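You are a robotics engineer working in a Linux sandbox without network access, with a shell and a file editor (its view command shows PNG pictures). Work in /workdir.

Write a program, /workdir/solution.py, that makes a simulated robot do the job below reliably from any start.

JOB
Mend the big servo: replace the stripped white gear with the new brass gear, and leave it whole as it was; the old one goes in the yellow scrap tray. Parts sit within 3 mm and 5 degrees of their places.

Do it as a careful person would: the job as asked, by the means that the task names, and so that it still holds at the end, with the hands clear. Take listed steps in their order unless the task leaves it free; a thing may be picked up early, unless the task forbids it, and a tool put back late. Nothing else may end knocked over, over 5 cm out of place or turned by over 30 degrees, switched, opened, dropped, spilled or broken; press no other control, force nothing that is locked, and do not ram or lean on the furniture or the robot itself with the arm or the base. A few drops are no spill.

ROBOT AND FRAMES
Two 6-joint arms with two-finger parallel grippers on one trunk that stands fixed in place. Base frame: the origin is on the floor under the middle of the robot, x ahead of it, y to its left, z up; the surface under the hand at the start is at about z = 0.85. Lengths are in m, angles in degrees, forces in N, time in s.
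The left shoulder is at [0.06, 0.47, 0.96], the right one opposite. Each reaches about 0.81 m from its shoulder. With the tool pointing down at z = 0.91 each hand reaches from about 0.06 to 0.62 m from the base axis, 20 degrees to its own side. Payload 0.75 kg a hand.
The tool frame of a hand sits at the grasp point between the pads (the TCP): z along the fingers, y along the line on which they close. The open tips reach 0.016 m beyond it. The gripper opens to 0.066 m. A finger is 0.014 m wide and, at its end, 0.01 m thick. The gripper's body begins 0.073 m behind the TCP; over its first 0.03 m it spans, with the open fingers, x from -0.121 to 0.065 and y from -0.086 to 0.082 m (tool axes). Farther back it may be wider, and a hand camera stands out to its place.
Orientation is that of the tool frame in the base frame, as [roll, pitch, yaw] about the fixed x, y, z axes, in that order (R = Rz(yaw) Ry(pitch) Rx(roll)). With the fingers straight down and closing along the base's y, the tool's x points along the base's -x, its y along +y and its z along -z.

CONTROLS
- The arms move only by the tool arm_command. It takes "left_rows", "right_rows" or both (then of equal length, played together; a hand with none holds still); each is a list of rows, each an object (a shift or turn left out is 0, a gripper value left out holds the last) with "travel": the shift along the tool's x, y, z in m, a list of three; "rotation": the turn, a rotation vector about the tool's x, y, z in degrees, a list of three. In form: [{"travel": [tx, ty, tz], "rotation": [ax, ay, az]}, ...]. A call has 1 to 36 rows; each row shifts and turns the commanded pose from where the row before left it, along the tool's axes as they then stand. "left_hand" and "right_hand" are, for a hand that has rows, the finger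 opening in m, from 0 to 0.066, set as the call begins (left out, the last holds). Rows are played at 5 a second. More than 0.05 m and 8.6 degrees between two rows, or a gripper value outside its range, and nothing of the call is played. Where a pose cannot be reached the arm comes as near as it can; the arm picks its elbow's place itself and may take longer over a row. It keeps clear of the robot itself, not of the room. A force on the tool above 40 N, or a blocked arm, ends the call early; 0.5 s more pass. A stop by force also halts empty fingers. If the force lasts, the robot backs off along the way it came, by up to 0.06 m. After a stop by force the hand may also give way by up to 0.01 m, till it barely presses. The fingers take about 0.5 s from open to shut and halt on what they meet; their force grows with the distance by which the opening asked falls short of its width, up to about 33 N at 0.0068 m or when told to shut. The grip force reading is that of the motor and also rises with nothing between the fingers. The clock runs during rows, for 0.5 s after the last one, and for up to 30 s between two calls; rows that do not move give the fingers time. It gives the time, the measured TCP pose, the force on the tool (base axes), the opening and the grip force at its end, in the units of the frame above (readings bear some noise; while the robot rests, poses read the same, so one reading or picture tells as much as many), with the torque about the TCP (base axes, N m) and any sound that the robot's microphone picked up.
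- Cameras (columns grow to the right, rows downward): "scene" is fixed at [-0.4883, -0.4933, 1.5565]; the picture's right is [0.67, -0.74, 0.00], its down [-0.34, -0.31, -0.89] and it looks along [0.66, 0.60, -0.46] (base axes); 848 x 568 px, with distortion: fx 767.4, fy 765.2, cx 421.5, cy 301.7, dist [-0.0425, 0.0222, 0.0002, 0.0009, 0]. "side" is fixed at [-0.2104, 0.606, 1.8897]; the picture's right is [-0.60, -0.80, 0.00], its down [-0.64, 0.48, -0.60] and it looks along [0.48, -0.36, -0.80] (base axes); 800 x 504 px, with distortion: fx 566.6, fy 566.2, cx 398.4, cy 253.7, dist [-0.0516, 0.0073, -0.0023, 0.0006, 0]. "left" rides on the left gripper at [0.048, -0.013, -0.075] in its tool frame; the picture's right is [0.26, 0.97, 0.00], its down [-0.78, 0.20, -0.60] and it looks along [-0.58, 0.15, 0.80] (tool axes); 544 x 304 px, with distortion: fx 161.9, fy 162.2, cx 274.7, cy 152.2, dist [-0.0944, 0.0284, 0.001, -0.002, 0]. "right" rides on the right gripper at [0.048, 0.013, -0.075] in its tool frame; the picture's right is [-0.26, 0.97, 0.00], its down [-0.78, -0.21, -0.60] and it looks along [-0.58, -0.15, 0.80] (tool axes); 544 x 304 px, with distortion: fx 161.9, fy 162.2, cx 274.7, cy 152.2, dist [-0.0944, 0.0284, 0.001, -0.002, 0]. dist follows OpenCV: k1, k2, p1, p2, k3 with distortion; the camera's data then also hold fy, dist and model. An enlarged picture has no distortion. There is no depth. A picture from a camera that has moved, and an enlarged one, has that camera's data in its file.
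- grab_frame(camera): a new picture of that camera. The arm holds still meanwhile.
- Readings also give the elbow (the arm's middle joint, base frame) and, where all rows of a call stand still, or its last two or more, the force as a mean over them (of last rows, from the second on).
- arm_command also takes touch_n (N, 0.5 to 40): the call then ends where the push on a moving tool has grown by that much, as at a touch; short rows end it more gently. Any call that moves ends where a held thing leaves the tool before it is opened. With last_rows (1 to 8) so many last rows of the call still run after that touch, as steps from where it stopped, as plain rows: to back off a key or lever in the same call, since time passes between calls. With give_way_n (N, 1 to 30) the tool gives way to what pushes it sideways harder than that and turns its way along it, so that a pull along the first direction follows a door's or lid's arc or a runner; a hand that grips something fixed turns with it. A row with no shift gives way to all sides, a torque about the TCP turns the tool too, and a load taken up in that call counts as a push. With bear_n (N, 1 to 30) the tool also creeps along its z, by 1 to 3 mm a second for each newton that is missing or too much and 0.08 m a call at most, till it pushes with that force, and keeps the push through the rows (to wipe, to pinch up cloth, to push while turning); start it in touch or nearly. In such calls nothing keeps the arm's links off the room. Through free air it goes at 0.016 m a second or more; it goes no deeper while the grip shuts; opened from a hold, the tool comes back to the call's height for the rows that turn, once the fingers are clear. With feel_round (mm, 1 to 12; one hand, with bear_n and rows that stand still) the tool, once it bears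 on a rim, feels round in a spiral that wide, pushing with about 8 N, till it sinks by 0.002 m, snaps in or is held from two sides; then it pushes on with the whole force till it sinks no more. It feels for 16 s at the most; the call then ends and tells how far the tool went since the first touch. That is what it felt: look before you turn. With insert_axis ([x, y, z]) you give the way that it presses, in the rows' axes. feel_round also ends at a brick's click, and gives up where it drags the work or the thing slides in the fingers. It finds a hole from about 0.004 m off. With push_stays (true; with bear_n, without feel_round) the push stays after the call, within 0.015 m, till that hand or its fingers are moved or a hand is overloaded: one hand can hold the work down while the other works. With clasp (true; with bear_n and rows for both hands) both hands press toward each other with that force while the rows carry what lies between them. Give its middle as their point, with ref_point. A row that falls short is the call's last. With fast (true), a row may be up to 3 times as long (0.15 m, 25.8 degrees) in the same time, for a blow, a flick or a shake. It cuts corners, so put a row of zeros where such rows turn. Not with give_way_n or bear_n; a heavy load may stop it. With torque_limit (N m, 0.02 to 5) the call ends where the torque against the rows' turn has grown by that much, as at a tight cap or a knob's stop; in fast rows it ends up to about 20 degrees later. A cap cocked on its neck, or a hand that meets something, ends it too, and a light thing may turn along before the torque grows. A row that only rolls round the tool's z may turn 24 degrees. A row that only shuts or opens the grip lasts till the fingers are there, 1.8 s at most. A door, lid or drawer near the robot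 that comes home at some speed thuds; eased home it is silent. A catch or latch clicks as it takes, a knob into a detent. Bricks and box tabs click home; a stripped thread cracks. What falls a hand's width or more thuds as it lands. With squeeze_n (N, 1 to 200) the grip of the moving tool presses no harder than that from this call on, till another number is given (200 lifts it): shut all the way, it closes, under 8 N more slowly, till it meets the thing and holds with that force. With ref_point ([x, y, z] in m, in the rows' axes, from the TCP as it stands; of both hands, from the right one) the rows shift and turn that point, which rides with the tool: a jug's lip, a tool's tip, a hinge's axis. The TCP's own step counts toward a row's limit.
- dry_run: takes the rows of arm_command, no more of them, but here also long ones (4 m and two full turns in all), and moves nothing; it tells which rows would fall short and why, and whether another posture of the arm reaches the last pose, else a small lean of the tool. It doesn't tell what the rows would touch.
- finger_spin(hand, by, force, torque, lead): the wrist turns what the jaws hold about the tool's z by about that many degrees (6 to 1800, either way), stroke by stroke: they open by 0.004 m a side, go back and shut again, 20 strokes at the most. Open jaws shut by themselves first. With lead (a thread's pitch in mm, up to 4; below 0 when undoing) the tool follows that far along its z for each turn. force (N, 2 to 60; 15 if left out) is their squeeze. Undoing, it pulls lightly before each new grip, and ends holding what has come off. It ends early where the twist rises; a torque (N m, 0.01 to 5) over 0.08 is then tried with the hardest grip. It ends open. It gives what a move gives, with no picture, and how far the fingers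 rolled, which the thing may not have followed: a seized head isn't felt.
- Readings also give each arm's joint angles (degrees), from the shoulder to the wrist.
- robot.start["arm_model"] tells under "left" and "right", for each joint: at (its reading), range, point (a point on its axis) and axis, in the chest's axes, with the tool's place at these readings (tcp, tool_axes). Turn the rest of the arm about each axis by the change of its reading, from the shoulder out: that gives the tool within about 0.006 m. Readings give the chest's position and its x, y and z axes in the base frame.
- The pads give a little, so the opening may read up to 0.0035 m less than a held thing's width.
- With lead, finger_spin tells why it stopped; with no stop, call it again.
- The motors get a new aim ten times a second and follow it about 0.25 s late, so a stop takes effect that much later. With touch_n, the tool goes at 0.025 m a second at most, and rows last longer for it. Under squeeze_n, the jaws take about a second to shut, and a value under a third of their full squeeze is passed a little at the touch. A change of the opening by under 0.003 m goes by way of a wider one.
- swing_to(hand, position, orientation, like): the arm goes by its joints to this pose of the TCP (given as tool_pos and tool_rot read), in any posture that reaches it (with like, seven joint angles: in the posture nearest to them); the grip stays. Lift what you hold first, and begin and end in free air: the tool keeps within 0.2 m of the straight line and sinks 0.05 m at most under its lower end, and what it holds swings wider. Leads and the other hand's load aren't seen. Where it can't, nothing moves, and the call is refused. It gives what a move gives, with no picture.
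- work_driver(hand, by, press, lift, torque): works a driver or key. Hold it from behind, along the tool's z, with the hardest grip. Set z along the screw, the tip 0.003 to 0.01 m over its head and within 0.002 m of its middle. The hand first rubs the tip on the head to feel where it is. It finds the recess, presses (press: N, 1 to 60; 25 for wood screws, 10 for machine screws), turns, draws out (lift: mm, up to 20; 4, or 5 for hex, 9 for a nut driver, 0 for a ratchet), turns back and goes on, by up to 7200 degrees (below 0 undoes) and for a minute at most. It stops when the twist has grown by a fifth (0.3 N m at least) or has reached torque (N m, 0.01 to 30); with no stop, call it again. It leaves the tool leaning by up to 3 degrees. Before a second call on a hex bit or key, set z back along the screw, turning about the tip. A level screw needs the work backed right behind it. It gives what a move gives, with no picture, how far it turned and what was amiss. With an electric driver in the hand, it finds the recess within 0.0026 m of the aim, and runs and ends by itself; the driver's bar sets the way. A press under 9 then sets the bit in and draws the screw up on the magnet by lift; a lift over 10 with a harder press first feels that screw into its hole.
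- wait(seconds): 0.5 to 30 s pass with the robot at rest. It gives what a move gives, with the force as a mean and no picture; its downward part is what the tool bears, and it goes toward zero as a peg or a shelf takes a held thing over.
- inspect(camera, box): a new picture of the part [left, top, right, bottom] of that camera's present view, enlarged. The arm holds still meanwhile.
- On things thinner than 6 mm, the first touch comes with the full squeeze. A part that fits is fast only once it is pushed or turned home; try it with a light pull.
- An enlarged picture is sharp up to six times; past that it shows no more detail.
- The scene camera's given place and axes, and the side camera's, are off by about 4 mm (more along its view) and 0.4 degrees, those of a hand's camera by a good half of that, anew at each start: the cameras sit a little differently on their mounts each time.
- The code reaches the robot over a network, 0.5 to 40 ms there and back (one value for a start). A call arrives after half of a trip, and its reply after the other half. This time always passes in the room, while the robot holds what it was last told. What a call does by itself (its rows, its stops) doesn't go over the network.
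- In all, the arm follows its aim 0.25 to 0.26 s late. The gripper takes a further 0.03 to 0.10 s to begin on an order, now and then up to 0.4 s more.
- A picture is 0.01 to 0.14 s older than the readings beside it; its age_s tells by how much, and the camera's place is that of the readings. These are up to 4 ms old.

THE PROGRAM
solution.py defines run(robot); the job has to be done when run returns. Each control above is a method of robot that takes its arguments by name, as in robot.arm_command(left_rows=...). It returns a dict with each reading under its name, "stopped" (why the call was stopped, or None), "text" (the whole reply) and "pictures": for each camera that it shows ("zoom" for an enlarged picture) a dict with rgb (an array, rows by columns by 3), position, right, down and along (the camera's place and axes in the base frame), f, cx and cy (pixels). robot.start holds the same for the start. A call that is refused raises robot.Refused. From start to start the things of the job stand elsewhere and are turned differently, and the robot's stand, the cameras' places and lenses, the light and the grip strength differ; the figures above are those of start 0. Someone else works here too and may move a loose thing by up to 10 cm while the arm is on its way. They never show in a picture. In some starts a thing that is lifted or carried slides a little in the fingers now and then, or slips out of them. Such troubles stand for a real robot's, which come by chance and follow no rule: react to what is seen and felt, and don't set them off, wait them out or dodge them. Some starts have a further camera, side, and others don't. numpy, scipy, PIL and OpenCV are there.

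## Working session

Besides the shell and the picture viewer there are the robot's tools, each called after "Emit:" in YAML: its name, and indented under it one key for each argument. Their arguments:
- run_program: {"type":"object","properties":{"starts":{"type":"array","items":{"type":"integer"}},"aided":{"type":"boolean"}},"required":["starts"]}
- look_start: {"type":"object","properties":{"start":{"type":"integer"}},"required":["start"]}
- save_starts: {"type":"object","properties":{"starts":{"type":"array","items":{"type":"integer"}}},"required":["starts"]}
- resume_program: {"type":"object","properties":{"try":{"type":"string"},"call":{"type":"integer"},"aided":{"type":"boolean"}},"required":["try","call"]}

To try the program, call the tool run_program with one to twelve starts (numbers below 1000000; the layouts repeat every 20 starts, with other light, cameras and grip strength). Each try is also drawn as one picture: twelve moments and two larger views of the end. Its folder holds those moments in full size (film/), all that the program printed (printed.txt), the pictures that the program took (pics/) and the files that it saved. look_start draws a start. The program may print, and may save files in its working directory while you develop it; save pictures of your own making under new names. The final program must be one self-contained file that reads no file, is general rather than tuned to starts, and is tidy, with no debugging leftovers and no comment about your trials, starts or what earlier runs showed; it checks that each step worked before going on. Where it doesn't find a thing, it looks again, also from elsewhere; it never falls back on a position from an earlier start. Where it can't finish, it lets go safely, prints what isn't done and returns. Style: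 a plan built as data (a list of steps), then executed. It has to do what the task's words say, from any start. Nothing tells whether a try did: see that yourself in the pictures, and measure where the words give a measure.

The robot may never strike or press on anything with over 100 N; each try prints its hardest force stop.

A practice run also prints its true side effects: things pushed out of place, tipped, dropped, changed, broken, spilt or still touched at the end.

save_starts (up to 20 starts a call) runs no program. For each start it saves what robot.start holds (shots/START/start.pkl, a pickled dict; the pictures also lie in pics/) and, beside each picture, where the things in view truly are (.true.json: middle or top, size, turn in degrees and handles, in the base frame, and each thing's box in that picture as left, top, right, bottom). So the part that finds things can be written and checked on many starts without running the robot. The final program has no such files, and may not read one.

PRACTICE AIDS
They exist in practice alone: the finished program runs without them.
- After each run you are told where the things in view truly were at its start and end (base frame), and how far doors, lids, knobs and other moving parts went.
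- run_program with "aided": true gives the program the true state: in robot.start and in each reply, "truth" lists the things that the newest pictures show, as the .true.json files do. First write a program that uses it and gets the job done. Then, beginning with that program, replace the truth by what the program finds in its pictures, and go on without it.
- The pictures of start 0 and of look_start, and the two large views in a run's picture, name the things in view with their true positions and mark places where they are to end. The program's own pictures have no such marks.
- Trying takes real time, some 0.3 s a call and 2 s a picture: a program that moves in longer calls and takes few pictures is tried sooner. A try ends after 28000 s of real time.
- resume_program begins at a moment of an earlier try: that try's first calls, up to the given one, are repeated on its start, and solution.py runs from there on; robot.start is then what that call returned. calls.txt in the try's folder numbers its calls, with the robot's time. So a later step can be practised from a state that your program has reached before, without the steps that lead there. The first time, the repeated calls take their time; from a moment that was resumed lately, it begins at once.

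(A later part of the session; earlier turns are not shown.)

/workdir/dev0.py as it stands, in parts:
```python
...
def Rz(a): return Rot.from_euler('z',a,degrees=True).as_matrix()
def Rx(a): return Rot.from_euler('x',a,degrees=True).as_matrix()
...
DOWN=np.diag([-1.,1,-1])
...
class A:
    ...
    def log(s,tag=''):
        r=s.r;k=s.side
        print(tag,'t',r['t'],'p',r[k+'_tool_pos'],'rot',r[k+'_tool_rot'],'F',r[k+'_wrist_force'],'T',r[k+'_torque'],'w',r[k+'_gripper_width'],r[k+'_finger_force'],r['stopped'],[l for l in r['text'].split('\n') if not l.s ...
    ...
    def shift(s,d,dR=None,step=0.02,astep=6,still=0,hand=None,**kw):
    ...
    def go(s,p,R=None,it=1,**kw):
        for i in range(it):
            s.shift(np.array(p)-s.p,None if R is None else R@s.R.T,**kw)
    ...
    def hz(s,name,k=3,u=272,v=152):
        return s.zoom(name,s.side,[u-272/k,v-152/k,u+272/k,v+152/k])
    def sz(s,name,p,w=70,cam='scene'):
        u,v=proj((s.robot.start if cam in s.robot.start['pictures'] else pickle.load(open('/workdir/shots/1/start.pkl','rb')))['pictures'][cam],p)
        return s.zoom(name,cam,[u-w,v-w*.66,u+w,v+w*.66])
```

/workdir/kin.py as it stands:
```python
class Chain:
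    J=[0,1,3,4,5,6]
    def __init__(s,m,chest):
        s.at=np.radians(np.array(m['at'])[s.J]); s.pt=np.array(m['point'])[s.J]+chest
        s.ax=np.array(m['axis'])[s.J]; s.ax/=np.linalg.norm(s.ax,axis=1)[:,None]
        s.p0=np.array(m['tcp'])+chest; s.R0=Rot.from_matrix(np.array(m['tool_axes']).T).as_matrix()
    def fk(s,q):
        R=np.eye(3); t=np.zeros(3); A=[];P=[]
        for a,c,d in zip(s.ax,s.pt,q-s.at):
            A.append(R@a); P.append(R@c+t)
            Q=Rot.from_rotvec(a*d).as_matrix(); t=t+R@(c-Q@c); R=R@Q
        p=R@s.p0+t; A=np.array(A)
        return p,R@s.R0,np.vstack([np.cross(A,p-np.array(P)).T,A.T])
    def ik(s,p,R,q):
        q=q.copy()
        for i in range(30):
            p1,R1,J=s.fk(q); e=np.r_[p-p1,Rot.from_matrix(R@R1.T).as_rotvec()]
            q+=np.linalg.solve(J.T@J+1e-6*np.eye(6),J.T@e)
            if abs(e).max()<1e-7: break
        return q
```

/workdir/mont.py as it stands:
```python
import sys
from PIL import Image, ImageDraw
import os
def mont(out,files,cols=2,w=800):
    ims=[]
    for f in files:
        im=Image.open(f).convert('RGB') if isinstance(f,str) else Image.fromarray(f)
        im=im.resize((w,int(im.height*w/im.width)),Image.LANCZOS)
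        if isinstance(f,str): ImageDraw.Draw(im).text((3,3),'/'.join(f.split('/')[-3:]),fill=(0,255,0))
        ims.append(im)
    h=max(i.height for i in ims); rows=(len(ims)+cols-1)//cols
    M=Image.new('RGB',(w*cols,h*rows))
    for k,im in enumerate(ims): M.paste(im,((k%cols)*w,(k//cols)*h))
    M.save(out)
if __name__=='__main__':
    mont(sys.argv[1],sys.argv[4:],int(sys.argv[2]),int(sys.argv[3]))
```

```bash
cd /workdir; cat runs/010_start1/printed.txt | cut -c1-190| head -12;  python3 mont.py v/a.png 2 640 runs/010_start1/z_{w1z,w2,w2s,t1s,b1z,b2z,b4,b4s}.png
```

```text
at gear t 59.1 p [0.3055, 0.0819, 0.92] rot [180.0, 0.0, 90.1] F [-1.0, 0.5, 3.6] T [0.05, -0.08, 0.06] w 0.0661 0.1 None []
grip t 61.4 p [0.3048, 0.0834, 0.9179] rot [-179.6, -0.6, 90.1] F [-3.1, 3.2, 2.2] T [0.09, 0.15, 0.02] w 0.0248 32.9 None []
pull t 63.1 p [0.3047, 0.0836, 0.9179] rot [-179.6, -0.7, 90.1] F [-6.5, 11.8, -6.3] T [-0.35, -0.13, 0.01] w 0.0248 33.3 None []
pull t 63.8 p [0.305, 0.0835, 0.9207] rot [-179.5, -1.0, 90.1] F [-7.2, 11.9, -5.0] T [-0.35, -0.17, 0.01] w 0.0248 33.2 None []
pull t 64.6 p [0.3048, 0.0835, 0.9219] rot [-179.4, -1.1, 90.1] F [-5.0, 8.5, -7.7] T [-0.39, -0.21, -0.01] w 0.0248 32.9 None []
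pull t 65.3 p [0.3048, 0.0837, 0.9243] rot [-179.3, -1.2, 90.1] F [-3.2, 6.8, -7.0] T [-0.35, -0.2, -0.05] w 0.0248 32.8 None []
pull t 66.0 p [0.3047, 0.0837, 0.9263] rot [-179.2, -1.4, 90.1] F [-2.9, 4.9, -8.1] T [-0.4, -0.22, -0.03] w 0.0248 33.1 None []
pull t 66.8 p [0.3046, 0.0834, 0.9288] rot [-179.1, -1.5, 90.1] F [-2.6, 3.9, -9.1] T [-0.36, -0.32, -0.04] w 0.0248 33.1 None []
pull t 67.5 p [0.3046, 0.0833, 0.9318] rot [-179.0, -1.7, 90.1] F [-2.8, 1.9, -9.0] T [-0.32, -0.35, -0.02] w 0.0248 32.7 None []
pull t 68.2 p [0.3046, 0.0831, 0.9345] rot [-178.9, -1.8, 90.1] F [-1.3, 1.1, -10.3] T [-0.34, -0.33, -0.01] w 0.0248 33.1 None []
left hand would fall short: row 1 (row 1: the arm is stretched; short by 0.105 m and 0.0 degrees; no clear posture reaches the last pose from here)
tray t 73.8 p [0.2983, -0.1482, 0.9745] rot [178.2, 35.6, 89.1] F [-13.0, 27.5, -5.3] T [0.37, 0.02, -0.12] w 0.0248 32.8 None []
```

View /workdir/v/a.png

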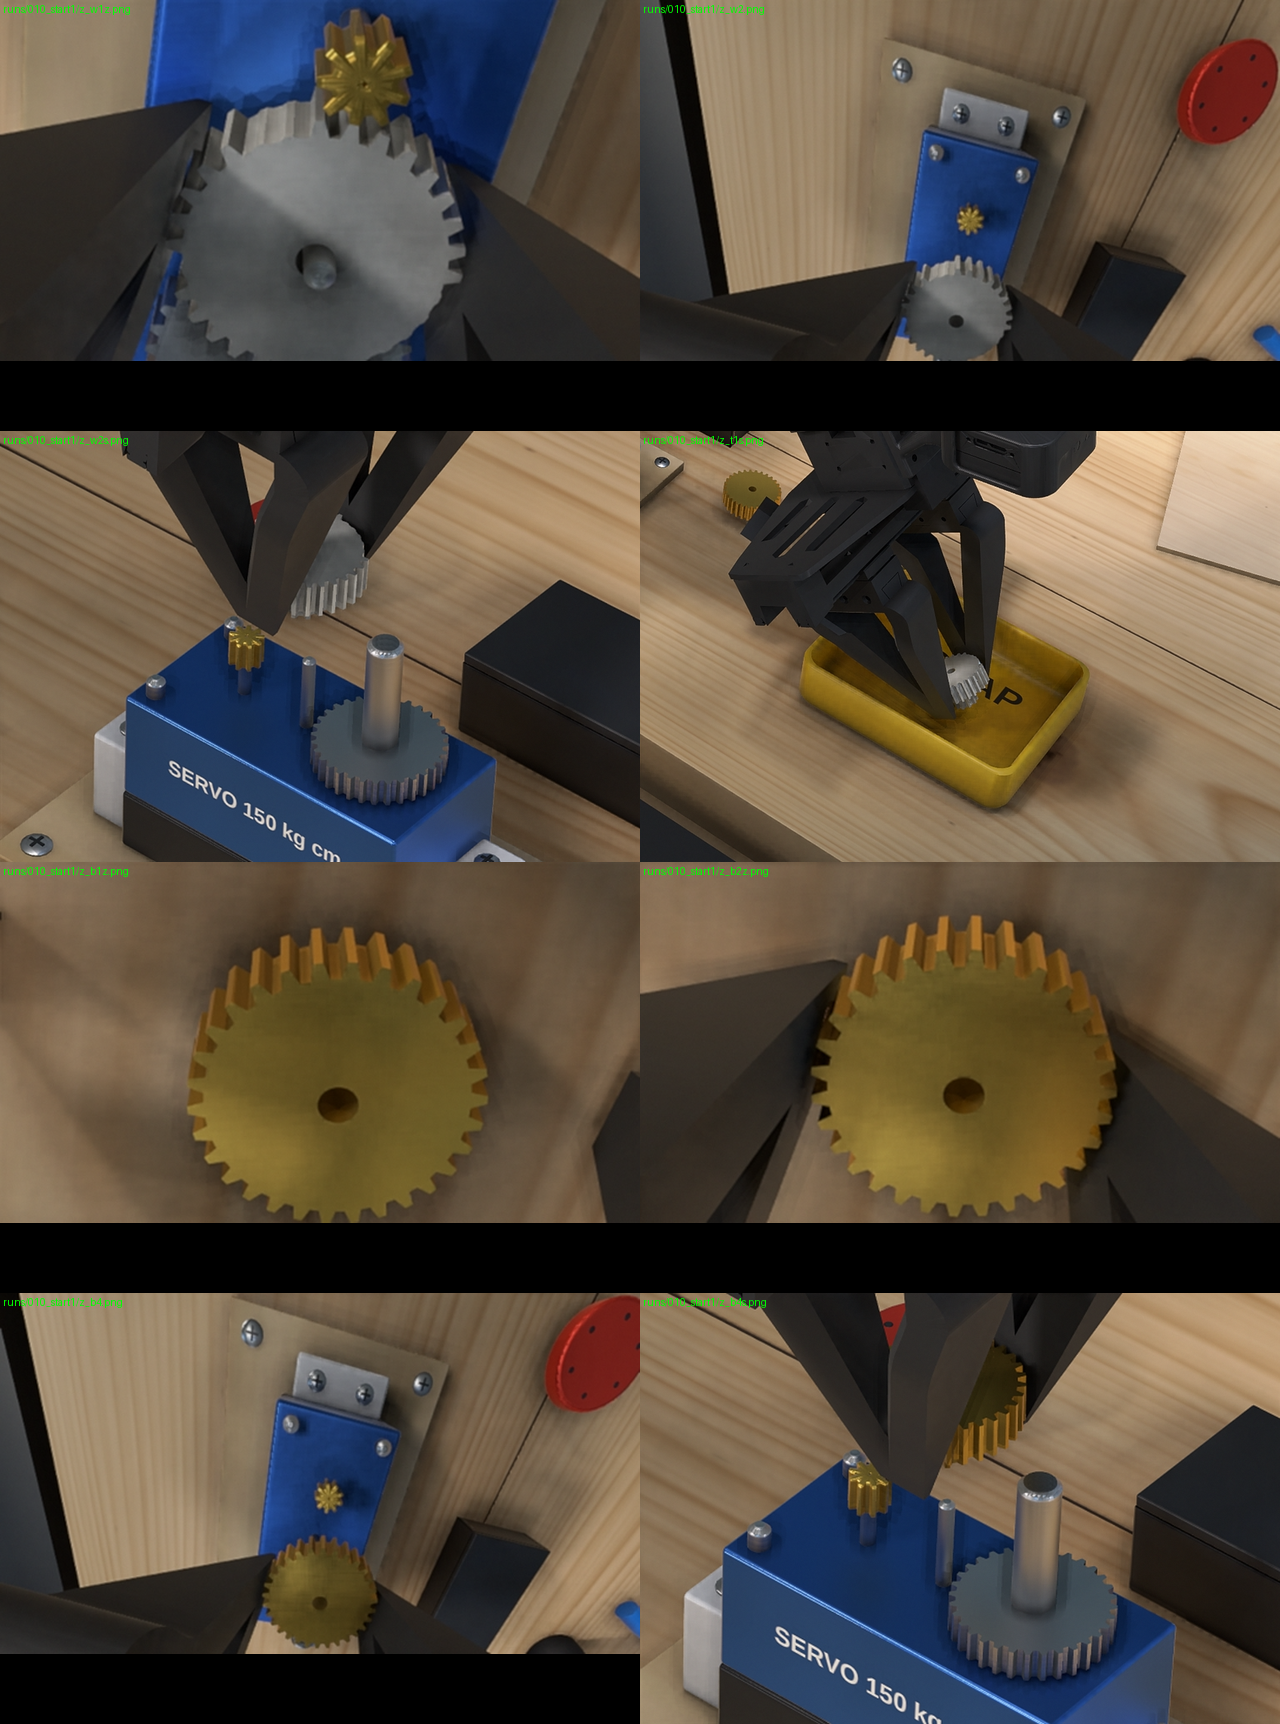

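```bash
cd /workdir
cat > t.py <<'E'
def tr(robot):
    r=robot.grab_frame(camera='scene')
    for t in r['truth']:
        if 'brass' in t['name']: print('   ',t)
def run(robot):
    a=A(robot); a.r=robot.wait(seconds=.5); a.log()
    g=np.array([0.305,0.081,0.908]); p0=a.p+[0,-0.001,0]
    for i in range(26):
        d=(p0-a.p)*0.6; d[2]=-0.0015
        a.shift(d); a.log('down')
        if i%5==4: tr(robot)
    a.sz('s',g,45); a.hz('h',5,v=125)
    for i in range(4):
        a.shift([0,0,-.003]); a.log('press')
    tr(robot)
    a.shift([0,0,0],still=3,hand=0.045); a.shift([0,0,.05]); a.sz('s2',g,45); tr(robot)
E
cat dev0.py kin.py t.py > solution.py
```

```text
(no output)
```

Emit:
resume_program:
  try: "010_start1"
  call: 117
  aided: true

```text
start 1: the program ran to its end; ended at 125 s after 43 calls; force stops 2, the hardest at 46 N; side effects: none; picture: runs/011_start1/film.png
truly, at the start (base frame, m): new brass gear middle [0.341, -0.022, 0.858], turned -106.0 degrees; black gear cover middle [0.305, 0.08, 0.912], turned -90.0 degrees; red servo horn middle [0.305, 0.061, 0.934], turned -90.0 degrees; scrap tray top [0.295, -0.15, 0.854], turned -90.0 degrees; yellow scrap tray middle [0.295, -0.15, 0.862], turned -90.0 degrees; aa battery middle [0.37, -0.34, 0.857], turned -77.0 degrees; big servo leaflet middle [0.335, 0.462, 0.983], turned -89.0 degrees; camera tripod middle [0.705, 0.062, 1.115], turned -39.0 degrees; wire cutters handle middle [0.552, 0.084, 0.856], turned to -0.0 degrees (shut 0.0, open 22.0); wire cutters middle [0.553, 0.052, 0.855], turned -21.0 degrees; tripod pan head middle [0.665, 0.094, 1.398], turned to -0.0 degrees (shut -180.0, open 180.0)
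truly, at the end (base frame, m): new brass gear middle [0.334, 0.005, 0.859], turned -162.0 degrees; black gear cover middle [0.394, 0.05, 0.862], turned -91.0 degrees; red servo horn middle [0.394, 0.153, 0.858], turned -90.0 degrees; stripped white gear middle [0.284, -0.155, 0.863], turned -105.0 degrees; scrap tray top [0.292, -0.15, 0.854], turned -90.0 degrees; yellow scrap tray middle [0.292, -0.15, 0.862], turned -90.0 degrees; wire cutters middle [0.553, 0.052, 0.855], turned -21.0 degrees; wire cutters handle middle [0.552, 0.084, 0.856], turned to -0.0 degrees (shut 0.0, open 22.0); aa battery middle [0.37, -0.34, 0.857], turned -77.0 degrees; big servo leaflet middle [0.335, 0.462, 0.983], turned -89.0 degrees; camera tripod middle [0.705, 0.062, 1.115], turned -39.0 degrees
truly, parts that move: wire cutters handle turns from 0 (shut) to 22 (open) degrees: -0 at the start, -0 to -0 on the way, -0 at the end; tripod pan head turns from -180 (shut) to 180 (open) degrees: -0 at the start, -0 to -0 on the way, -0 at the end
05, -0.05] w 0.0004 1.3 None ['stops so far: 1, the hardest at 46 N']
down t 114.0 p [0.2995, 0.0728, 0.9499] rot [179.3, 1.8, 89.7] F [12.4, -21.3, 10.0] T [0.29, -0.03, -0.03] w 0.0005 1.3 None ['stops so far: 1, the hardest at 46 N']
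    {'name': 'new brass gear', 'centre': [0.334, 0.005, 0.859], 'size': [0.027, 0.026, 0.016], 'yaw': -162.0, 'tilt': 42, 'foot_top_z': [0.84, 0.877]}
down t 114.8 p [0.2994, 0.073, 0.9499] rot [179.1, 2.1, 89.7] F [13.8, -21.4, 10.2] T [0.23, -0.05, -0.07] w 0.0005 1.9 None ['stops so far: 1, the hardest at 46 N']
down t 115.5 p [0.2992, 0.073, 0.9498] rot [179.0, 2.2, 89.7] F [13.4, -20.4, 12.1] T [0.27, -0.02, -0.03] w 0.0005 1.9 None ['stops so far: 1, the hardest at 46 N']
down t 116.2 p [0.2989, 0.0734, 0.9497] rot [178.9, 2.4, 89.7] F [13.1, -22.0, 13.0] T [0.26, -0.03, -0.09] w 0.0005 2.3 None ['stops so far: 1, the hardest at 46 N']
down t 116.9 p [0.2989, 0.0734, 0.9497] rot [178.9, 2.4, 89.7] F [11.3, -18.7, 14.2] T [0.18, 0.07, -0.03] w 0.0005 2.1 None ['stops so far: 1, the hardest at 46 N']
down t 117.7 p [0.2989, 0.0735, 0.9497] rot [178.7, 2.7, 89.7] F [12.7, -19.9, 14.8] T [0.2, 0.04, -0.08] w 0.0006 1.9 None ['stops so far: 1, the hardest at 46 N']
    {'name': 'new brass gear', 'centre': [0.334, 0.005, 0.859], 'size': [0.027, 0.026, 0.016], 'yaw': -162.0, 'tilt': 42, 'foot_top_z': [0.84, 0.877]}
down t 118.4 p [0.2989, 0.0735, 0.9496] rot [178.6, 2.8, 89.7] F [11.4, -18.1, 15.9] T [0.19, 0.07, -0.05] w 0.0005 1.7 None ['stops so far: 1, the hardest at 46 N']
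press t 120.0 p [0.2989, 0.0735, 0.9496] rot [178.5, 3.0, 89.7] F [11.6, -16.2, 17.0] T [0.16, 0.05, -0.07] w 0.0005 2.4 None ['stops so far: 1, the hardest at 46 N']
press t 120.7 p [0.2991, 0.0737, 0.9496] rot [178.4, 3.2, 89.7] F [10.6, -15.6, 20.1] T [0.14, 0.07, -0.03] w 0.0004 2.2 None ['stops so far: 1, the hardest at 46 N']
press t 121.4 p [0.2992, 0.0737, 0.9495] rot [178.2, 3.5, 89.7] F [8.6, -13.9, 23.3] T [0.17, 0.06, -0.02] w 0.0003 2.0 None ['stops so far: 1, the hardest at 46 N']
press t 122.1 p [0.2993, 0.0738, 0.9495] rot [178.1, 3.7, 89.7] F [8.8, -11.1, 25.7] T [0.18, 0.07, -0.02] w 0.0 1.1 None ['stops so far: 1, the hardest at 46 N']
    {'name': 'new brass gear', 'centre': [0.334, 0.005, 0.859], 'size': [0.027, 0.026, 0.016], 'yaw': -162.0, 'tilt': 42, 'foot_top_z': [0.84, 0.877]}
    {'name': 'new brass gear', 'centre': [0.334, 0.005, 0.859], 'size': [0.027, 0.026, 0.016], 'yaw': -162.0, 'tilt': 42, 'foot_top_z': [0.84, 0.877]}
```

```bash
cd /workdir; tail -2 runs/010_start1/calls.txt; cat runs/011_start1/printed.txt | cut -c1-190| head -20
```

```text
116 98.5 s inspect
117 98.7 s inspect
 t 99.2 p [0.2986, 0.0748, 0.9511] rot [-179.4, 0.6, 89.3] F [-3.4, 8.1, 0.6] T [-0.2, -0.15, -0.08] w 0.0 23.3 None []
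down t 99.9 p [0.2984, 0.0748, 0.95] rot [-179.3, 0.5, 89.3] F [-5.0, 8.6, 1.3] T [-0.1, 0.0, -0.03] w 0.0 23.4 None []
down t 100.6 p [0.2985, 0.0748, 0.95] rot [-179.3, 0.5, 89.3] F [-7.3, 12.0, 2.9] T [-0.14, 0.01, -0.02] w 0.0 23.4 None []
down t 101.3 p [0.2985, 0.0747, 0.95] rot [-179.4, 0.5, 89.4] F [-4.7, 9.6, 8.0] T [0.2, 0.24, -0.01] w 0.0 23.5 None []
down t 102.0 p [0.2985, 0.0747, 0.95] rot [-179.4, 0.5, 89.4] F [-3.5, 6.7, 10.2] T [0.31, 0.27, 0.0] w 0.0 23.7 None []
down t 102.7 p [0.2985, 0.0746, 0.9499] rot [-179.4, 0.5, 89.5] F [-6.1, 12.9, 8.9] T [0.17, 0.17, -0.01] w 0.0 23.1 None []
    {'name': 'new brass gear', 'centre': [0.334, 0.005, 0.859], 'size': [0.027, 0.026, 0.016], 'yaw': -162.0, 'tilt': 42, 'foot_top_z': [0.84, 0.877]}
down t 103.5 p [0.2986, 0.0746, 0.9499] rot [-179.4, 0.5, 89.5] F [-3.8, 8.3, 14.3] T [0.38, 0.32, -0.01] w 0.0 23.4 None []
down t 104.2 p [0.2986, 0.0745, 0.9499] rot [-179.4, 0.5, 89.5] F [-8.8, 16.1, 12.3] T [0.25, 0.19, 0.01] w 0.0 23.2 None []
down t 105.0 p [0.2987, 0.0745, 0.9499] rot [-179.4, 0.5, 89.6] F [-5.7, 12.1, 17.8] T [0.43, 0.3, 0.03] w 0.0 23.0 None []
down t 105.7 p [0.2987, 0.0744, 0.9498] rot [-179.5, 0.5, 89.6] F [-4.5, 10.7, 21.0] T [0.5, 0.29, 0.02] w 0.0 23.2 None []
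down t 106.4 p [0.2987, 0.0744, 0.9498] rot [-179.5, 0.5, 89.6] F [-2.3, 9.4, 24.4] T [0.52, 0.28, -0.02] w 0.0 23.4 None []
    {'name': 'new brass gear', 'centre': [0.334, 0.005, 0.859], 'size': [0.027, 0.026, 0.016], 'yaw': -162.0, 'tilt': 42, 'foot_top_z': [0.84, 0.877]}
down t 107.2 p [0.2988, 0.0744, 0.9498] rot [-179.5, 0.5, 89.7] F [-1.6, 7.5, 27.1] T [0.57, 0.34, 0.04] w 0.0 23.5 None []
down t 107.9 p [0.2988, 0.0743, 0.9497] rot [-179.6, 0.5, 89.7] F [-4.9, 12.3, 27.8] T [0.57, 0.33, 0.05] w 0.0 22.8 None []
down t 108.6 p [0.2988, 0.0743, 0.9497] rot [-179.6, 0.5, 89.7] F [-3.7, 11.2, 30.8] T [0.59, 0.34, 0.06] w 0.0 23.1 None []
down t 109.3 p [0.299, 0.0742, 0.9501] rot [-179.6, 0.6, 89.7] F [-3.1, 10.3, 33.5] T [0.62, 0.35, 0.05] w 0.0 22.5 None []
down t 110.0 p [0.299, 0.0742, 0.95] rot [-179.7, 0.6, 89.8] F [-3.3, 11.2, 33.8] T [0.64, 0.36, 0.02] w 0.0 23.1 None []
    {'name': 'new brass gear', 'centre': [0.334, 0.005, 0.859], 'size': [0.027, 0.026, 0.016], 'yaw': -162.0, 'tilt': 42, 'foot_top_z': [0.84, 0.877]}
down t 110.8 p [0.299, 0.0742, 0.95] rot [-179.7, 0.7, 89.8] F [-3.1, 10.9, 35.7] T [0.63, 0.37, 0.05] w 0.0 23.1 None []
```

```bash
cd /workdir
mkdir -p src; cat > src/a_geom.py <<'E'
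import cv2
import numpy as np
from scipy.ndimage import gaussian_filter1d, map_coordinates
from scipy.spatial.transform import Rotation

MM = 0.001
UP = np.array([0.0, 0.0, 1.0])


# ---------------------------------------------------------------- poses

def pose(position=(0, 0, 0), rotation=None):
    T = np.eye(4)
    T[:3, 3] = position
    if rotation is not None:
        T[:3, :3] = rotation
    return T


def turn(axis, degrees):
    return Rotation.from_euler(axis, degrees, degrees=True).as_matrix()


def from_rotvec(v):
    return Rotation.from_rotvec(v).as_matrix()


def to_rotvec(R):
    return Rotation.from_matrix(R).as_rotvec()


def apply(T, points):
    return np.asarray(points) @ T[:3, :3].T + T[:3, 3]


def inverse(T):
    return pose(-T[:3, :3].T @ T[:3, 3], T[:3, :3].T)


def shifted(T, by):
    return pose(T[:3, 3] + by, T[:3, :3])


def yaw_of(T):
    return np.degrees(np.arctan2(T[1, 0] - T[0, 1], T[0, 0] + T[1, 1]))


def tilt_of(T):
    return np.degrees(np.arccos(np.clip(T[2, 2], -1, 1)))


def wrapped(angle, period=360.0):
    return (angle + period / 2) % period - period / 2


def length(v):
    return float(np.linalg.norm(v))


E
cat > src/c_vision.py <<'E'
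# ---------------------------------------------------------------- pictures

def tone_map(rgb, tone):
    """A picture in which things of that tone are brighter than what lies round them."""
    r, g, b = rgb[..., 0], rgb[..., 1], rgb[..., 2]
    if tone == 'dark':
        return -(r + g + b) / 3
    if tone == 'light':
        return (r + g) / 2
    if tone == 'blue':
        return b - r
    if tone == 'red':
        return r - g
    if tone == 'pale':
        return b - 0.6 * r
    return 0.8 * g - 1.2 * b


class View:
    """One picture without distortion, and where its camera stood."""

    def __init__(self, picture, place=None):
        self.f, self.centre = picture['f'], np.array([picture['cx'], picture['cy']])
        rgb = picture['rgb']
        if 'dist' in picture:
            given = np.array([[self.f, 0, self.centre[0]], [0, picture['fy'], self.centre[1]], [0, 0, 1]])
            square = np.array([[self.f, 0, self.centre[0]], [0, self.f, self.centre[1]], [0, 0, 1]])
            rgb = cv2.undistort(np.ascontiguousarray(rgb), given, np.array(picture['dist'], float), None, square)
        self.rgb = rgb.astype(np.float32)
        self.size = np.array(rgb.shape[1::-1])
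        self.place = camera_place(picture) if place is None else place
        self.tones = {}

    def tone(self, name):
        if name not in self.tones:
            self.tones[name] = tone_map(self.rgb, name)
        return self.tones[name]

    def project(self, points):
        local = apply(inverse(self.place), points)
        return self.centre + self.f * local[..., :2] / np.maximum(local[..., 2:], 0.004)

    def depth(self, point):
        return float((point - self.place[:3, 3]) @ self.place[:3, 2])

    def shows(self, pixels, margin=0):
        return np.all((pixels >= margin) & (pixels <= self.size - 1 - margin), axis=-1)

    def on_level(self, pixels, z):
        """Where the rays through these pixels meet the level z."""
        flat = (np.asarray(pixels, float) - self.centre) / self.f
        rays = np.concatenate([flat, np.ones_like(flat[..., :1])], -1) @ self.place[:3, :3].T
        return self.place[:3, 3] + rays * (z - self.place[2, 3]) / np.minimum(rays[..., 2:], -1e-3)

    def mask(self, pieces, grow=0):
        """The pixels that these convex pieces (corners in the room) cover."""
        canvas = np.zeros(self.size[::-1], np.uint8)
        for piece in pieces:
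            hull = cv2.convexHull(np.clip(self.project(piece), -4000, 4000).astype(np.float32))
            cv2.fillConvexPoly(canvas, np.round(hull * 16).astype(np.int32), 1, shift=4)
        if grow:
            canvas = cv2.dilate(canvas, cv2.getStructuringElement(cv2.MORPH_ELLIPSE, (2 * grow + 1,) * 2))
        return canvas.astype(bool)

    def pick(self, image, pixels):
        index = np.clip(np.round(pixels).astype(int), 0, self.size - 1)
        return image[index[..., 1], index[..., 0]]


def camera_place(picture):
    axes = np.array([picture['right'], picture['down'], picture['along']]).T
    return pose(picture['position'], Rotation.from_matrix(axes).as_matrix())


# ---------------------------------------------------------------- fitting a model's outline to pictures

class Outline:
    """The points of one shape's silhouette that a view can show."""

    def __init__(self, view, shape, T, hidden, spacing):
        ends = []
        for piece in shape.pieces:
            pixels = view.project(apply(T, piece)).astype(np.float32)
            hull = cv2.convexHull(pixels, clockwise=False, returnPoints=False)[:, 0]
            ends.append(np.stack([piece[hull], piece[np.roll(hull, -1)]], 1))
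        ends = np.concatenate(ends)
        pixels = view.project(apply(T, ends))
        along = pixels[:, 1] - pixels[:, 0]
        spans = np.linalg.norm(along, axis=1) + 1e-9
        total = np.concatenate([[0], np.cumsum(spans)])
        marks = np.arange(spacing / 2, total[-1], min(spacing, total[-1] / 12))
        edge = np.searchsorted(total, marks) - 1
        share = ((marks - total[edge]) / spans[edge])[:, None]
        points = ends[edge, 0] + share * (ends[edge, 1] - ends[edge, 0])
        normals = np.stack([along[edge, 1], -along[edge, 0]], 1) / spans[edge, None]
        pixels = view.project(apply(T, points))
        keep = view.shows(pixels, 4) & ~view.pick(hidden, pixels)
        if len(shape.pieces) > 1:
            keep &= ~view.pick(view.mask(shape.placed(T)), pixels + 2.5 * normals)
        if shape.seen_where is not None:
            keep &= shape.seen_where(points)
        self.view, self.shape = view, shape
        self.points, self.normals, self.pixels = points[keep], normals[keep], pixels[keep]

    def slopes(self, offsets, blur):
        """How steeply the shape's tone falls outward, at these offsets along each normal."""
        sideways = self.normals[:, ::-1] * [1, -1]
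        grid = (self.pixels[:, None, None] + offsets[None, :, None, None] * self.normals[:, None, None]
                + np.array([-1.0, 0.0, 1.0])[None, None, :, None] * sideways[:, None, None])
        values = map_coordinates(self.view.tone(self.shape.tone), [grid[..., 1], grid[..., 0]],
                                 order=1, mode='nearest').mean(-1)
        step = offsets[1] - offsets[0]
        return -gaussian_filter1d(values, blur / step, axis=1, order=1, mode='nearest') / step

    def search(self, reach):
        """Finds the edge near each point; sets its pixel and how far it is trusted."""
        offsets = np.arange(-reach - 3, reach + 3.01, 0.5)
        slopes = self.slopes(offsets, 0.8 + reach / 15)
        peaks = np.zeros_like(slopes)
        middle = slopes[:, 1:-1]
        peaks[:, 1:-1] = middle * ((middle >= slopes[:, :-2]) & (middle > slopes[:, 2:]))
        nearness = np.exp(-0.5 * (offsets / reach) ** 2) * (abs(offsets) <= reach)
        best = np.clip(np.argmax(peaks * nearness, axis=1), 1, len(offsets) - 2)
        rows = np.arange(len(best))
        before, top, after = slopes[rows, best - 1], slopes[rows, best], slopes[rows, best + 1]
        fraction = np.clip(0.5 * (before - after) / np.minimum(before - 2 * top + after, -1e-6), -0.5, 0.5)
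        self.found = self.pixels + (offsets[best] + 0.5 * fraction)[:, None] * self.normals
        strength = (peaks * (nearness > 0))[rows, best]
        self.trust = np.clip((strength - 0.8) / 2.5, 0, 1)


def outlines(views, shapes, T, blockers, spacing=3.0):
    """The visible silhouettes of a model at pose T; blockers are pieces that may stand in front."""
    result = []
    for view in views:
        margin = int(np.clip(0.0012 * view.f / max(view.depth(T[:3, 3]), 0.05), 2, 7))
        hidden = view.mask(blockers, margin)
        for shape in sorted(shapes, key=lambda s: -s.top):
            if shape.tone:
                result.append(Outline(view, shape, T, hidden, spacing))
            if shape.solid:
                hidden = hidden | view.mask(shape.placed(T), max(margin // 2, 2))
    return [o for o in result if len(o.points)]


def slide(view, shapes, T, blockers, reach):
    """Moves T across the view, by up to reach pixels, to where its outline meets the most edges."""
    steps = np.arange(-reach, reach + 1, max(1.0, reach / 25))
    shifts = np.stack(np.meshgrid(steps, steps), -1).reshape(-1, 2)
    votes = np.zeros(len(shifts))
    free = ~view.mask(blockers, 3)
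    for outline in outlines([view], shapes, T, [], spacing=5.0):
        smooth = cv2.GaussianBlur(view.tone(outline.shape.tone), (0, 0), 1.0 + reach / 25)
        slope = np.stack(np.gradient(smooth)[::-1], -1) * free[..., None]
        slope /= np.linalg.norm(slope, axis=-1, keepdims=True) + 2.0
        pixels = outline.pixels[:, None] + shifts[None]
        fall = -np.einsum('psk,pk->ps', view.pick(slope, pixels), outline.normals) * view.shows(pixels)
        votes += outline.shape.weight * (np.maximum(fall, 0) ** 2).sum(0)
    best = shifts[np.argmax(votes * (1 - 0.1 * (shifts ** 2).sum(1) / reach ** 2))]
    return shifted(T, view.place[:3, :2] @ best * view.depth(T[:3, 3]) / view.f)


class Fit:
    """A model's pose, and the share of its visible outline that lies on edges of the pictures."""

    def __init__(self, T, support=0.0, count=0, error=9.0, shares=None):
        self.T, self.support, self.count, self.error, self.shares = T, support, count, error, shares or {}

    def good(self, support=0.6, count=25):
        return self.support >= support and self.count >= count


def fit(views, shapes, T, blockers=(), reaches=(8, 5, 3, 2), shift_sd=0.01, turn_sd=(5, 5, 5), prior=None):
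    """Refines T so that the model's outline lies on the pictures' edges; it is held loosely to the prior."""
    prior = T if prior is None else prior
    stiffness = 1 / np.concatenate([np.broadcast_to(shift_sd, 3), np.radians(turn_sd)]) ** 2
    for reach in reaches:
        lines = outlines(views, shapes, T, blockers)
        if not lines:
            return Fit(T)
        for line in lines:
            line.search(reach)
        trust = np.concatenate([line.trust * line.shape.weight for line in lines])
        for step in range(5):
            gaps, rows = [], []
            for line in lines:
                points, view = apply(T, line.points), line.view
                pixels = view.project(points)
                gaps.append(np.sum((line.found - pixels) * line.normals, 1))
                pull = np.concatenate([view.f * line.normals,
                                       -np.sum((pixels - view.centre) * line.normals, 1)[:, None]], 1)
                pull = pull @ view.place[:3, :3].T / ((points - view.place[:3, 3]) @ view.place[:3, 2])[:, None]
                rows.append(np.concatenate([pull, np.cross(points - T[:3, 3], pull)], 1))
            gap, J = np.concatenate(gaps), np.concatenate(rows)
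            weight = trust / (1 + (gap / (reach * (0.5 if step < 2 else 0.25))) ** 2) ** 2
            drift = np.concatenate([T[:3, 3] - prior[:3, 3], to_rotvec(T[:3, :3] @ prior[:3, :3].T)])
            change = np.linalg.solve(J.T @ (J * weight[:, None]) + np.diag(stiffness),
                                     J.T @ (weight * gap) - stiffness * drift)
            T = pose(T[:3, 3] + change[:3], from_rotvec(change[3:]) @ T[:3, :3])
    hits = [(abs(g) < 1.2) & (line.trust > 0.2) for g, line in zip(gaps, lines)]
    shares = {}
    for line, hit in zip(lines, hits):
        shares.setdefault(line.shape.name, []).extend(hit)
    weights = np.concatenate([np.full(len(hit), line.shape.weight) for line, hit in zip(lines, hits)])
    hit = np.concatenate(hits)
    error = float(np.sqrt(np.mean(gap[hit] ** 2))) if hit.any() else 9.0
    return Fit(T, float(np.average(hit, weights=weights)), int(hit.sum()), error,
               {name: float(np.mean(values)) for name, values in shares.items()})


E
cat > src/b_model.py <<'E'
# ---------------------------------------------------------------- the things, measured in mm

class Shape:
    """Convex pieces of one tone. With no tone it only hides others; a marking hides nothing."""

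    def __init__(self, name, pieces, tone=None, weight=1.0, solid=True, seen_where=None):
        self.name, self.pieces, self.tone, self.weight = name, pieces, tone, weight
        self.solid, self.seen_where = solid, seen_where
        self.top = max(piece[:, 2].max() for piece in pieces) + (0 if solid else 1e-4)

    def placed(self, T):
        return [apply(T, piece) for piece in self.pieces]


def prism(outline, *levels):
    return np.array([[x, y, z] for z in levels for x, y in outline], float) * MM


def box(half_x, y0, y1, *levels):
    return prism([(-half_x, y0), (half_x, y0), (half_x, y1), (-half_x, y1)], *levels)


def disc(x, y, radius, *levels, corners=24):
    angles = np.arange(corners) * 2 * np.pi / corners
    return prism(np.stack([x + radius * np.cos(angles), y + radius * np.sin(angles)], 1), *levels)


def toothed(count, root, tip, root_half, tip_half, *levels):
    tooth = np.array([(root - 0.2, -root_half), (tip, -tip_half), (tip, tip_half), (root - 0.2, root_half)])
    return [disc(0, 0, root, *levels, corners=2 * count)] + [
        prism(tooth @ turn('z', 360 * k / count)[:2, :2].T, *levels) for k in range(count)]


def pieces_of(shapes, T):
    return [piece for shape in shapes if shape.solid for piece in shape.placed(T)]


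E
cat > vis.py <<'E'
import pickle,glob,json,sys,os
for f in ['a_geom','b_model','c_vision']: exec(open(f'/workdir/src/{f}.py').read())
from mont import mont
np.set_printoptions(precision=2,suppress=True,linewidth=200,sign=' ',floatmode='fixed')
def shots(run): return pickle.load(open(glob.glob(f'/workdir/runs/{run}_*/shots.pkl')[0],'rb'))
def draw(view,shapes,T,blockers=(),k=2,allv=False,im=None):
    if im is None: im=cv2.resize(view.rgb.astype(np.uint8),None,fx=k,fy=k,interpolation=cv2.INTER_CUBIC)
    P=lambda p:tuple(np.round(((p+.5)*k-.5)*16).astype(int))
    for pc in list(blockers)+[q for s in shapes if allv or not s.tone for q in s.placed(T)]:
        h=cv2.convexHull(np.clip(view.project(pc),-3000,3000).astype(np.float32))[:,0]
        for a,b in zip(h,np.roll(h,-1,0)): cv2.line(im,P(a),P(b),(255,0,255),1,cv2.LINE_AA,4)
    for o in outlines([view],shapes,T,blockers):
        o.search(2)
        for p,f,t in zip(o.pixels,o.found,o.trust):
            cv2.circle(im,P(p),16,(0,255,0) if t>.2 and length(p-f)<1.2 else (255,255,0),-1,cv2.LINE_AA,4)
    return im
def desc(T): return f"{T[:3,3]*1000} {np.degrees(to_rotvec(T[:3,:3]))}"
def bundle(items,build,P,free,iters=(5,3,2,2),verbose=True):
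    """items: dict(view,T,key,block); build(P,key)->shapes. joint fit of poses and dims"""
    for reach in iters:
        A=np.zeros((len(free),len(free)));b=np.zeros(len(free));tot=[]
        for it in items:
            sh=build(P,it['key']); bl=it.get('block',())
            it['fit']=F=fit([it['view']],sh,it['T'],bl,reaches=(reach,),turn_sd=it.get('turn_sd',(5,5,5))); it['T']=T=F.T; v=it['view']
            alts=[build({**P,k:P[k]+.02},it['key']) for k in free]
            Js=[];gs=[];ws=[]
            for o in outlines([v],sh,T,bl):
                o.search(reach); i=[s is o.shape for s in sh].index(True)
                V=np.concatenate(o.shape.pieces); px=v.project(apply(T,o.points))
                # displacement of samples by nearest hull segment interpolation
                cols=[]
                segs=[];off=0
                for pc in o.shape.pieces:
                    h=cv2.convexHull(v.project(apply(T,pc)).astype(np.float32),returnPoints=False)[:,0]+off; off+=len(pc)
                    segs.append(np.stack([h,np.roll(h,-1)],1))
                segs=np.concatenate(segs); a=V[segs[:,0]];d=V[segs[:,1]]-a
                t=np.clip(np.einsum('psk,sk->ps',o.points[:,None]-a,d)/((d*d).sum(1)+1e-18),0,1)
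                j=np.argmin(np.linalg.norm(o.points[:,None]-a-t[...,None]*d,axis=-1),1); t=t[np.arange(len(j)),j][:,None]
                for al in alts:
                    D=np.concatenate(al[i].pieces)-V; dp=D[segs[j,0]]*(1-t)+D[segs[j,1]]*t
                    cols.append(((v.project(apply(T,o.points+dp))-px)*o.normals).sum(1)/.02)
                for e in np.eye(6)*1e-5:
                    T2=pose(T[:3,3]+e[:3],from_rotvec(e[3:])@T[:3,:3]); cols.append(((v.project(apply(T2,o.points))-px)*o.normals).sum(1)/1e-5)
                g=((o.found-px)*o.normals).sum(1); Js.append(np.array(cols).T); gs.append(g); ws.append(o.trust*o.shape.weight/(1+(g/(reach*.4))**2)**2)
            if not Js: continue
            J=np.concatenate(Js);g=np.concatenate(gs);w=np.concatenate(ws); n=len(free)
            H=J.T@(J*w[:,None]); r=J.T@(w*g); Hpp=H[n:,n:]+np.diag(np.r_[[1e3]*3,1/np.radians(it.get('turn_sd',(5,5,5)))**2])
            A+=H[:n,:n]-H[:n,n:]@np.linalg.solve(Hpp,H[n:,:n]); b+=r[:n]-H[:n,n:]@np.linalg.solve(Hpp,r[n:]); tot.append((F.support,F.error))
        d=np.linalg.solve(A+np.eye(len(free))*.5,b)
        for k,x in zip(free,d): P[k]+=x
        if verbose: print(reach,np.mean(tot,0),{k:round(float(P[k]),2) for k in free})
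    return P
E
cat > an.py <<'E'
from vis import *
S=shots('010'); S5=shots('005')
S0=pose([.305,.08,.9])
def tri(obs):
    A=np.zeros((3,3));b=np.zeros(3)
    for v,px in obs:
        d=v.on_level(px,.8)-v.place[:3,3]; d/=length(d); M=np.eye(3)-np.outer(d,d); A+=M;b+=M@v.place[:3,3]
    return np.linalg.solve(A,b)
P=dict(bx=19,by=38,kx=14,ky=50,kz=-22,px=31,py=59,pz=-45)
def build(P,key):
    return [Shape('body',[box(P['bx'],-P['by'],P['by'],0,-27)],'blue'),Shape('block',[box(P['kx'],38,P['ky'],P['kz'],-45)],'pale'),Shape('block2',[box(P['kx'],-P['ky'],-38,P['kz'],-45)]),
     Shape('plate',[box(P['px'],-P['py'],P['py'],P['pz'],-50)]),Shape('shaft',[disc(0,-19,4,0,36)]),Shape('pin',[disc(0,1,1.5,0,19)]),Shape('out',[disc(0,-19,16,.5,7.5)]),Shape('pinion',[disc(4,17,4.8,8,16)]),
     Shape('d1',[disc(14.5,33,2,0,4)]),Shape('d2',[disc(-14.5,33,2,0,4)])]
ims=[]
for z in [S['w2s'],S5['h7'],S['w2'],S['b4']]:
    v=View(z); sh=build(P,0)
    T=slide(v,sh[:1],S0,[],40); F=fit([v],sh[:1],T,turn_sd=(.2,.2,.2) if v.f>1000 else (5,5,5)); print(desc(F.T),F.support,F.error)
    ims.append(draw(v,sh,F.T,allv=True))
mont('v/a.png',ims,2,900)
E
python3 an.py
```

```text
[ 310.89   87.79  897.40] [-0.01 -0.10  0.18] 0.6637426900584795 0.26472312174346857
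[ 301.77   83.34  898.79] [ 0.00  1.93  1.99] 0.8781725888324873 0.2759037397606544
[ 301.12   83.41  899.90] [-0.23  3.19  1.79] 0.43103448275862066 0.2619863696760122
[ 300.73   84.19  900.77] [ 0.84  4.66  1.83] 0.4946236559139785 0.2345225512612171
```

View /workdir/v/a.png

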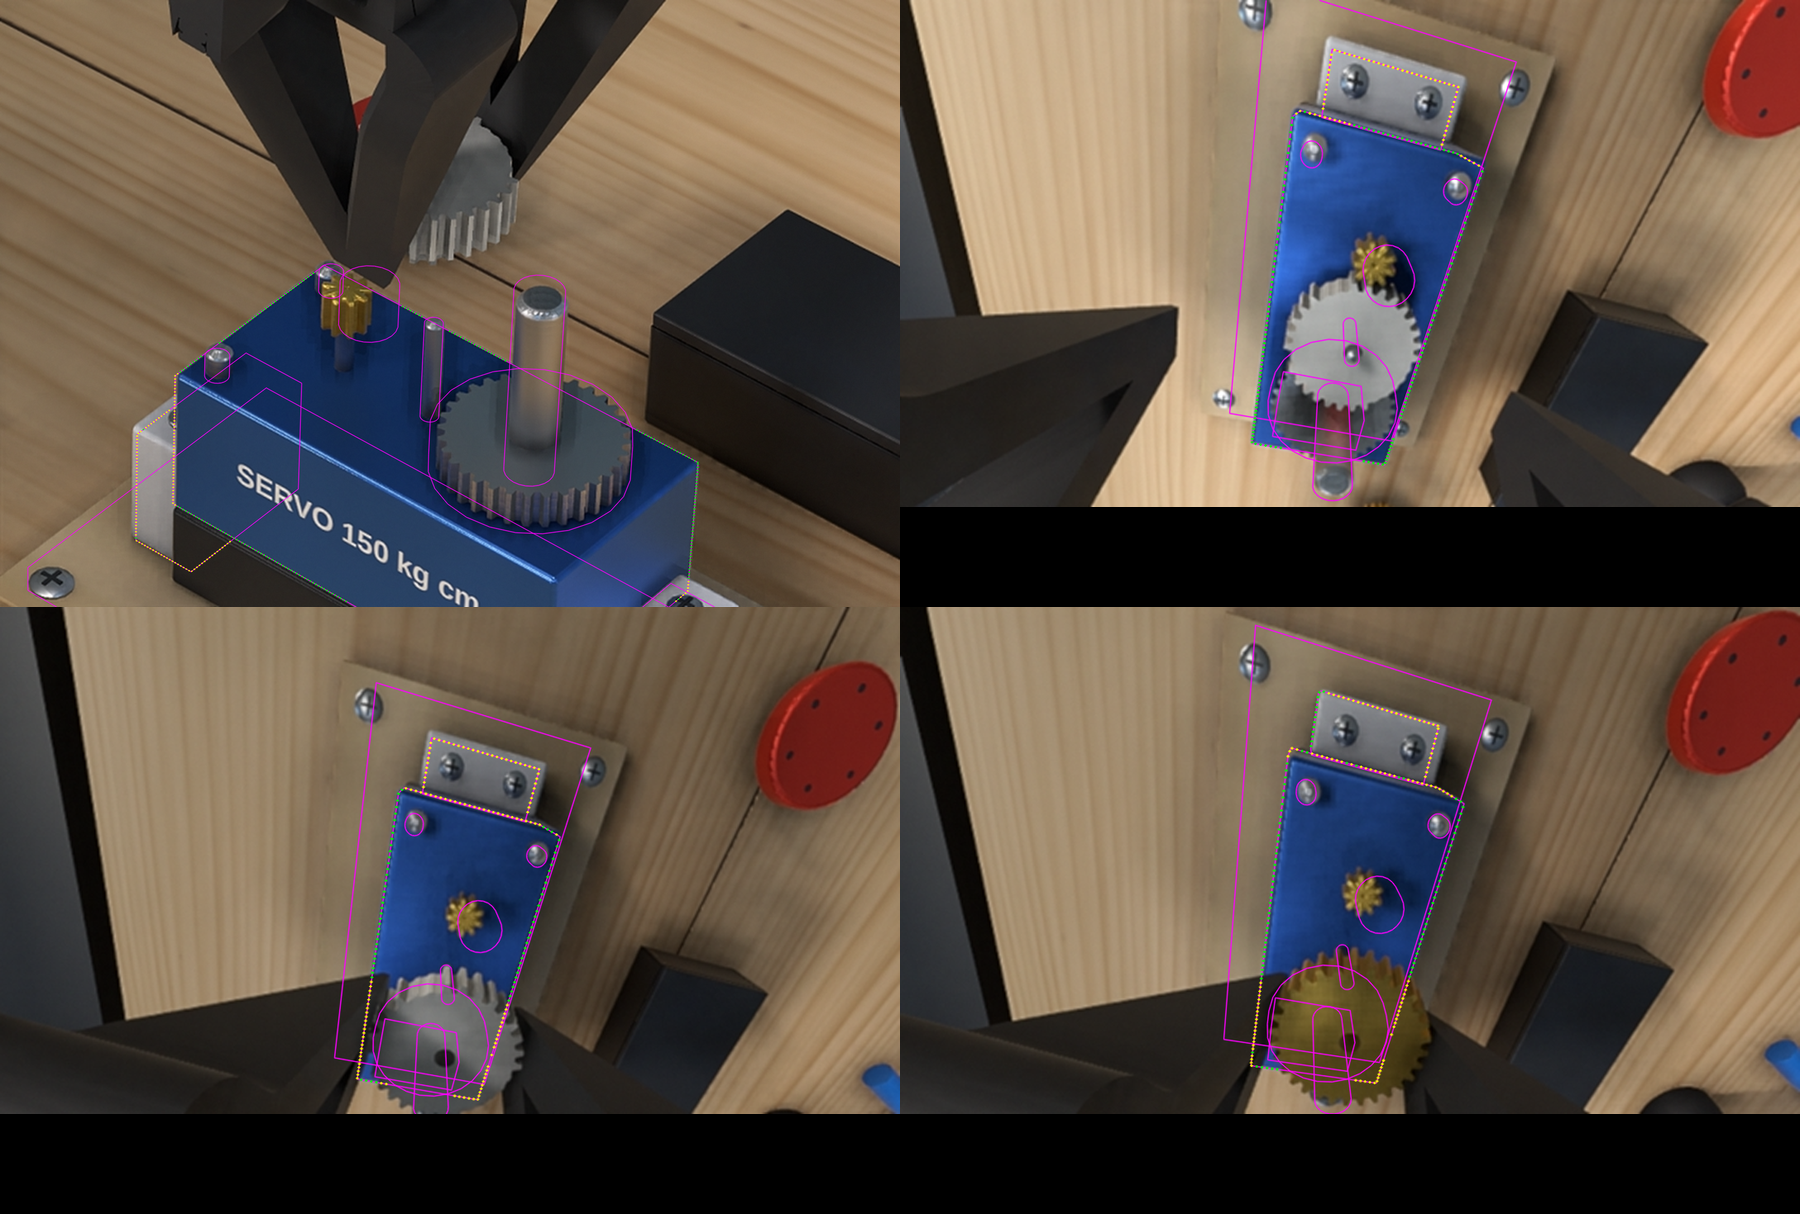

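```bash
cd /workdir; cat > t.py <<'E'
def run(robot):
    T={t['name']:t for t in robot.start['truth']}
    cov=np.array(T['black gear cover']['centre']); horn=np.array(T['red servo horn']['centre'])
    a=A(robot); b=A(robot,'right')
    b.go([0.3,-0.45,1.16])
    R=Rz(-90)@DOWN
    a.go([a.p[0],a.p[1],1.15]); a.go([horn[0],horn[1],1.14],R)
    a.go(cov+[0,0,0.16],R); a.hz('c0',1.5,v=102)
    a.go(cov+[0,0,0.10],R); a.hz('c1',2,v=80)
    a.go(cov+[0,0,0.06],R); a.hz('c2',2,v=80)
    a.go(cov+[0.02,0,0.06],R); a.hz('c3',2,v=80)
    a.go(cov+[-0.02,0,0.06],R); a.hz('c4',2,v=80)
    a.go(cov+[0,0,0.06],R); a.hz('c5',2,v=80)
    a.go(cov+[0,0.03,0.06],R); a.hz('c6',2,v=80)
    a.go(cov+[0,0,0.06],R); a.hz('c7',2,v=80)
    a.go(cov+[0,0,0.06],Rx(-20)@R); a.hz('c8',2,v=80)
    a.go(cov+[0,0,0.06],Rz(40)@R); a.hz('c9',2,v=80)
    a.sz('s0',cov-[0,0,.015],75); a.sz('s1',cov-[0,0,.015],45,'side')
    a.go(cov+[0.07,-.05,0.06],R)
    for w in (66,35,5):
        a.shift([0,0,0],still=3,hand=w/1000); a.hz(f'f{w}',2,v=145)
E
cat dev0.py t.py > solution.py
```

```text
(no output)
```

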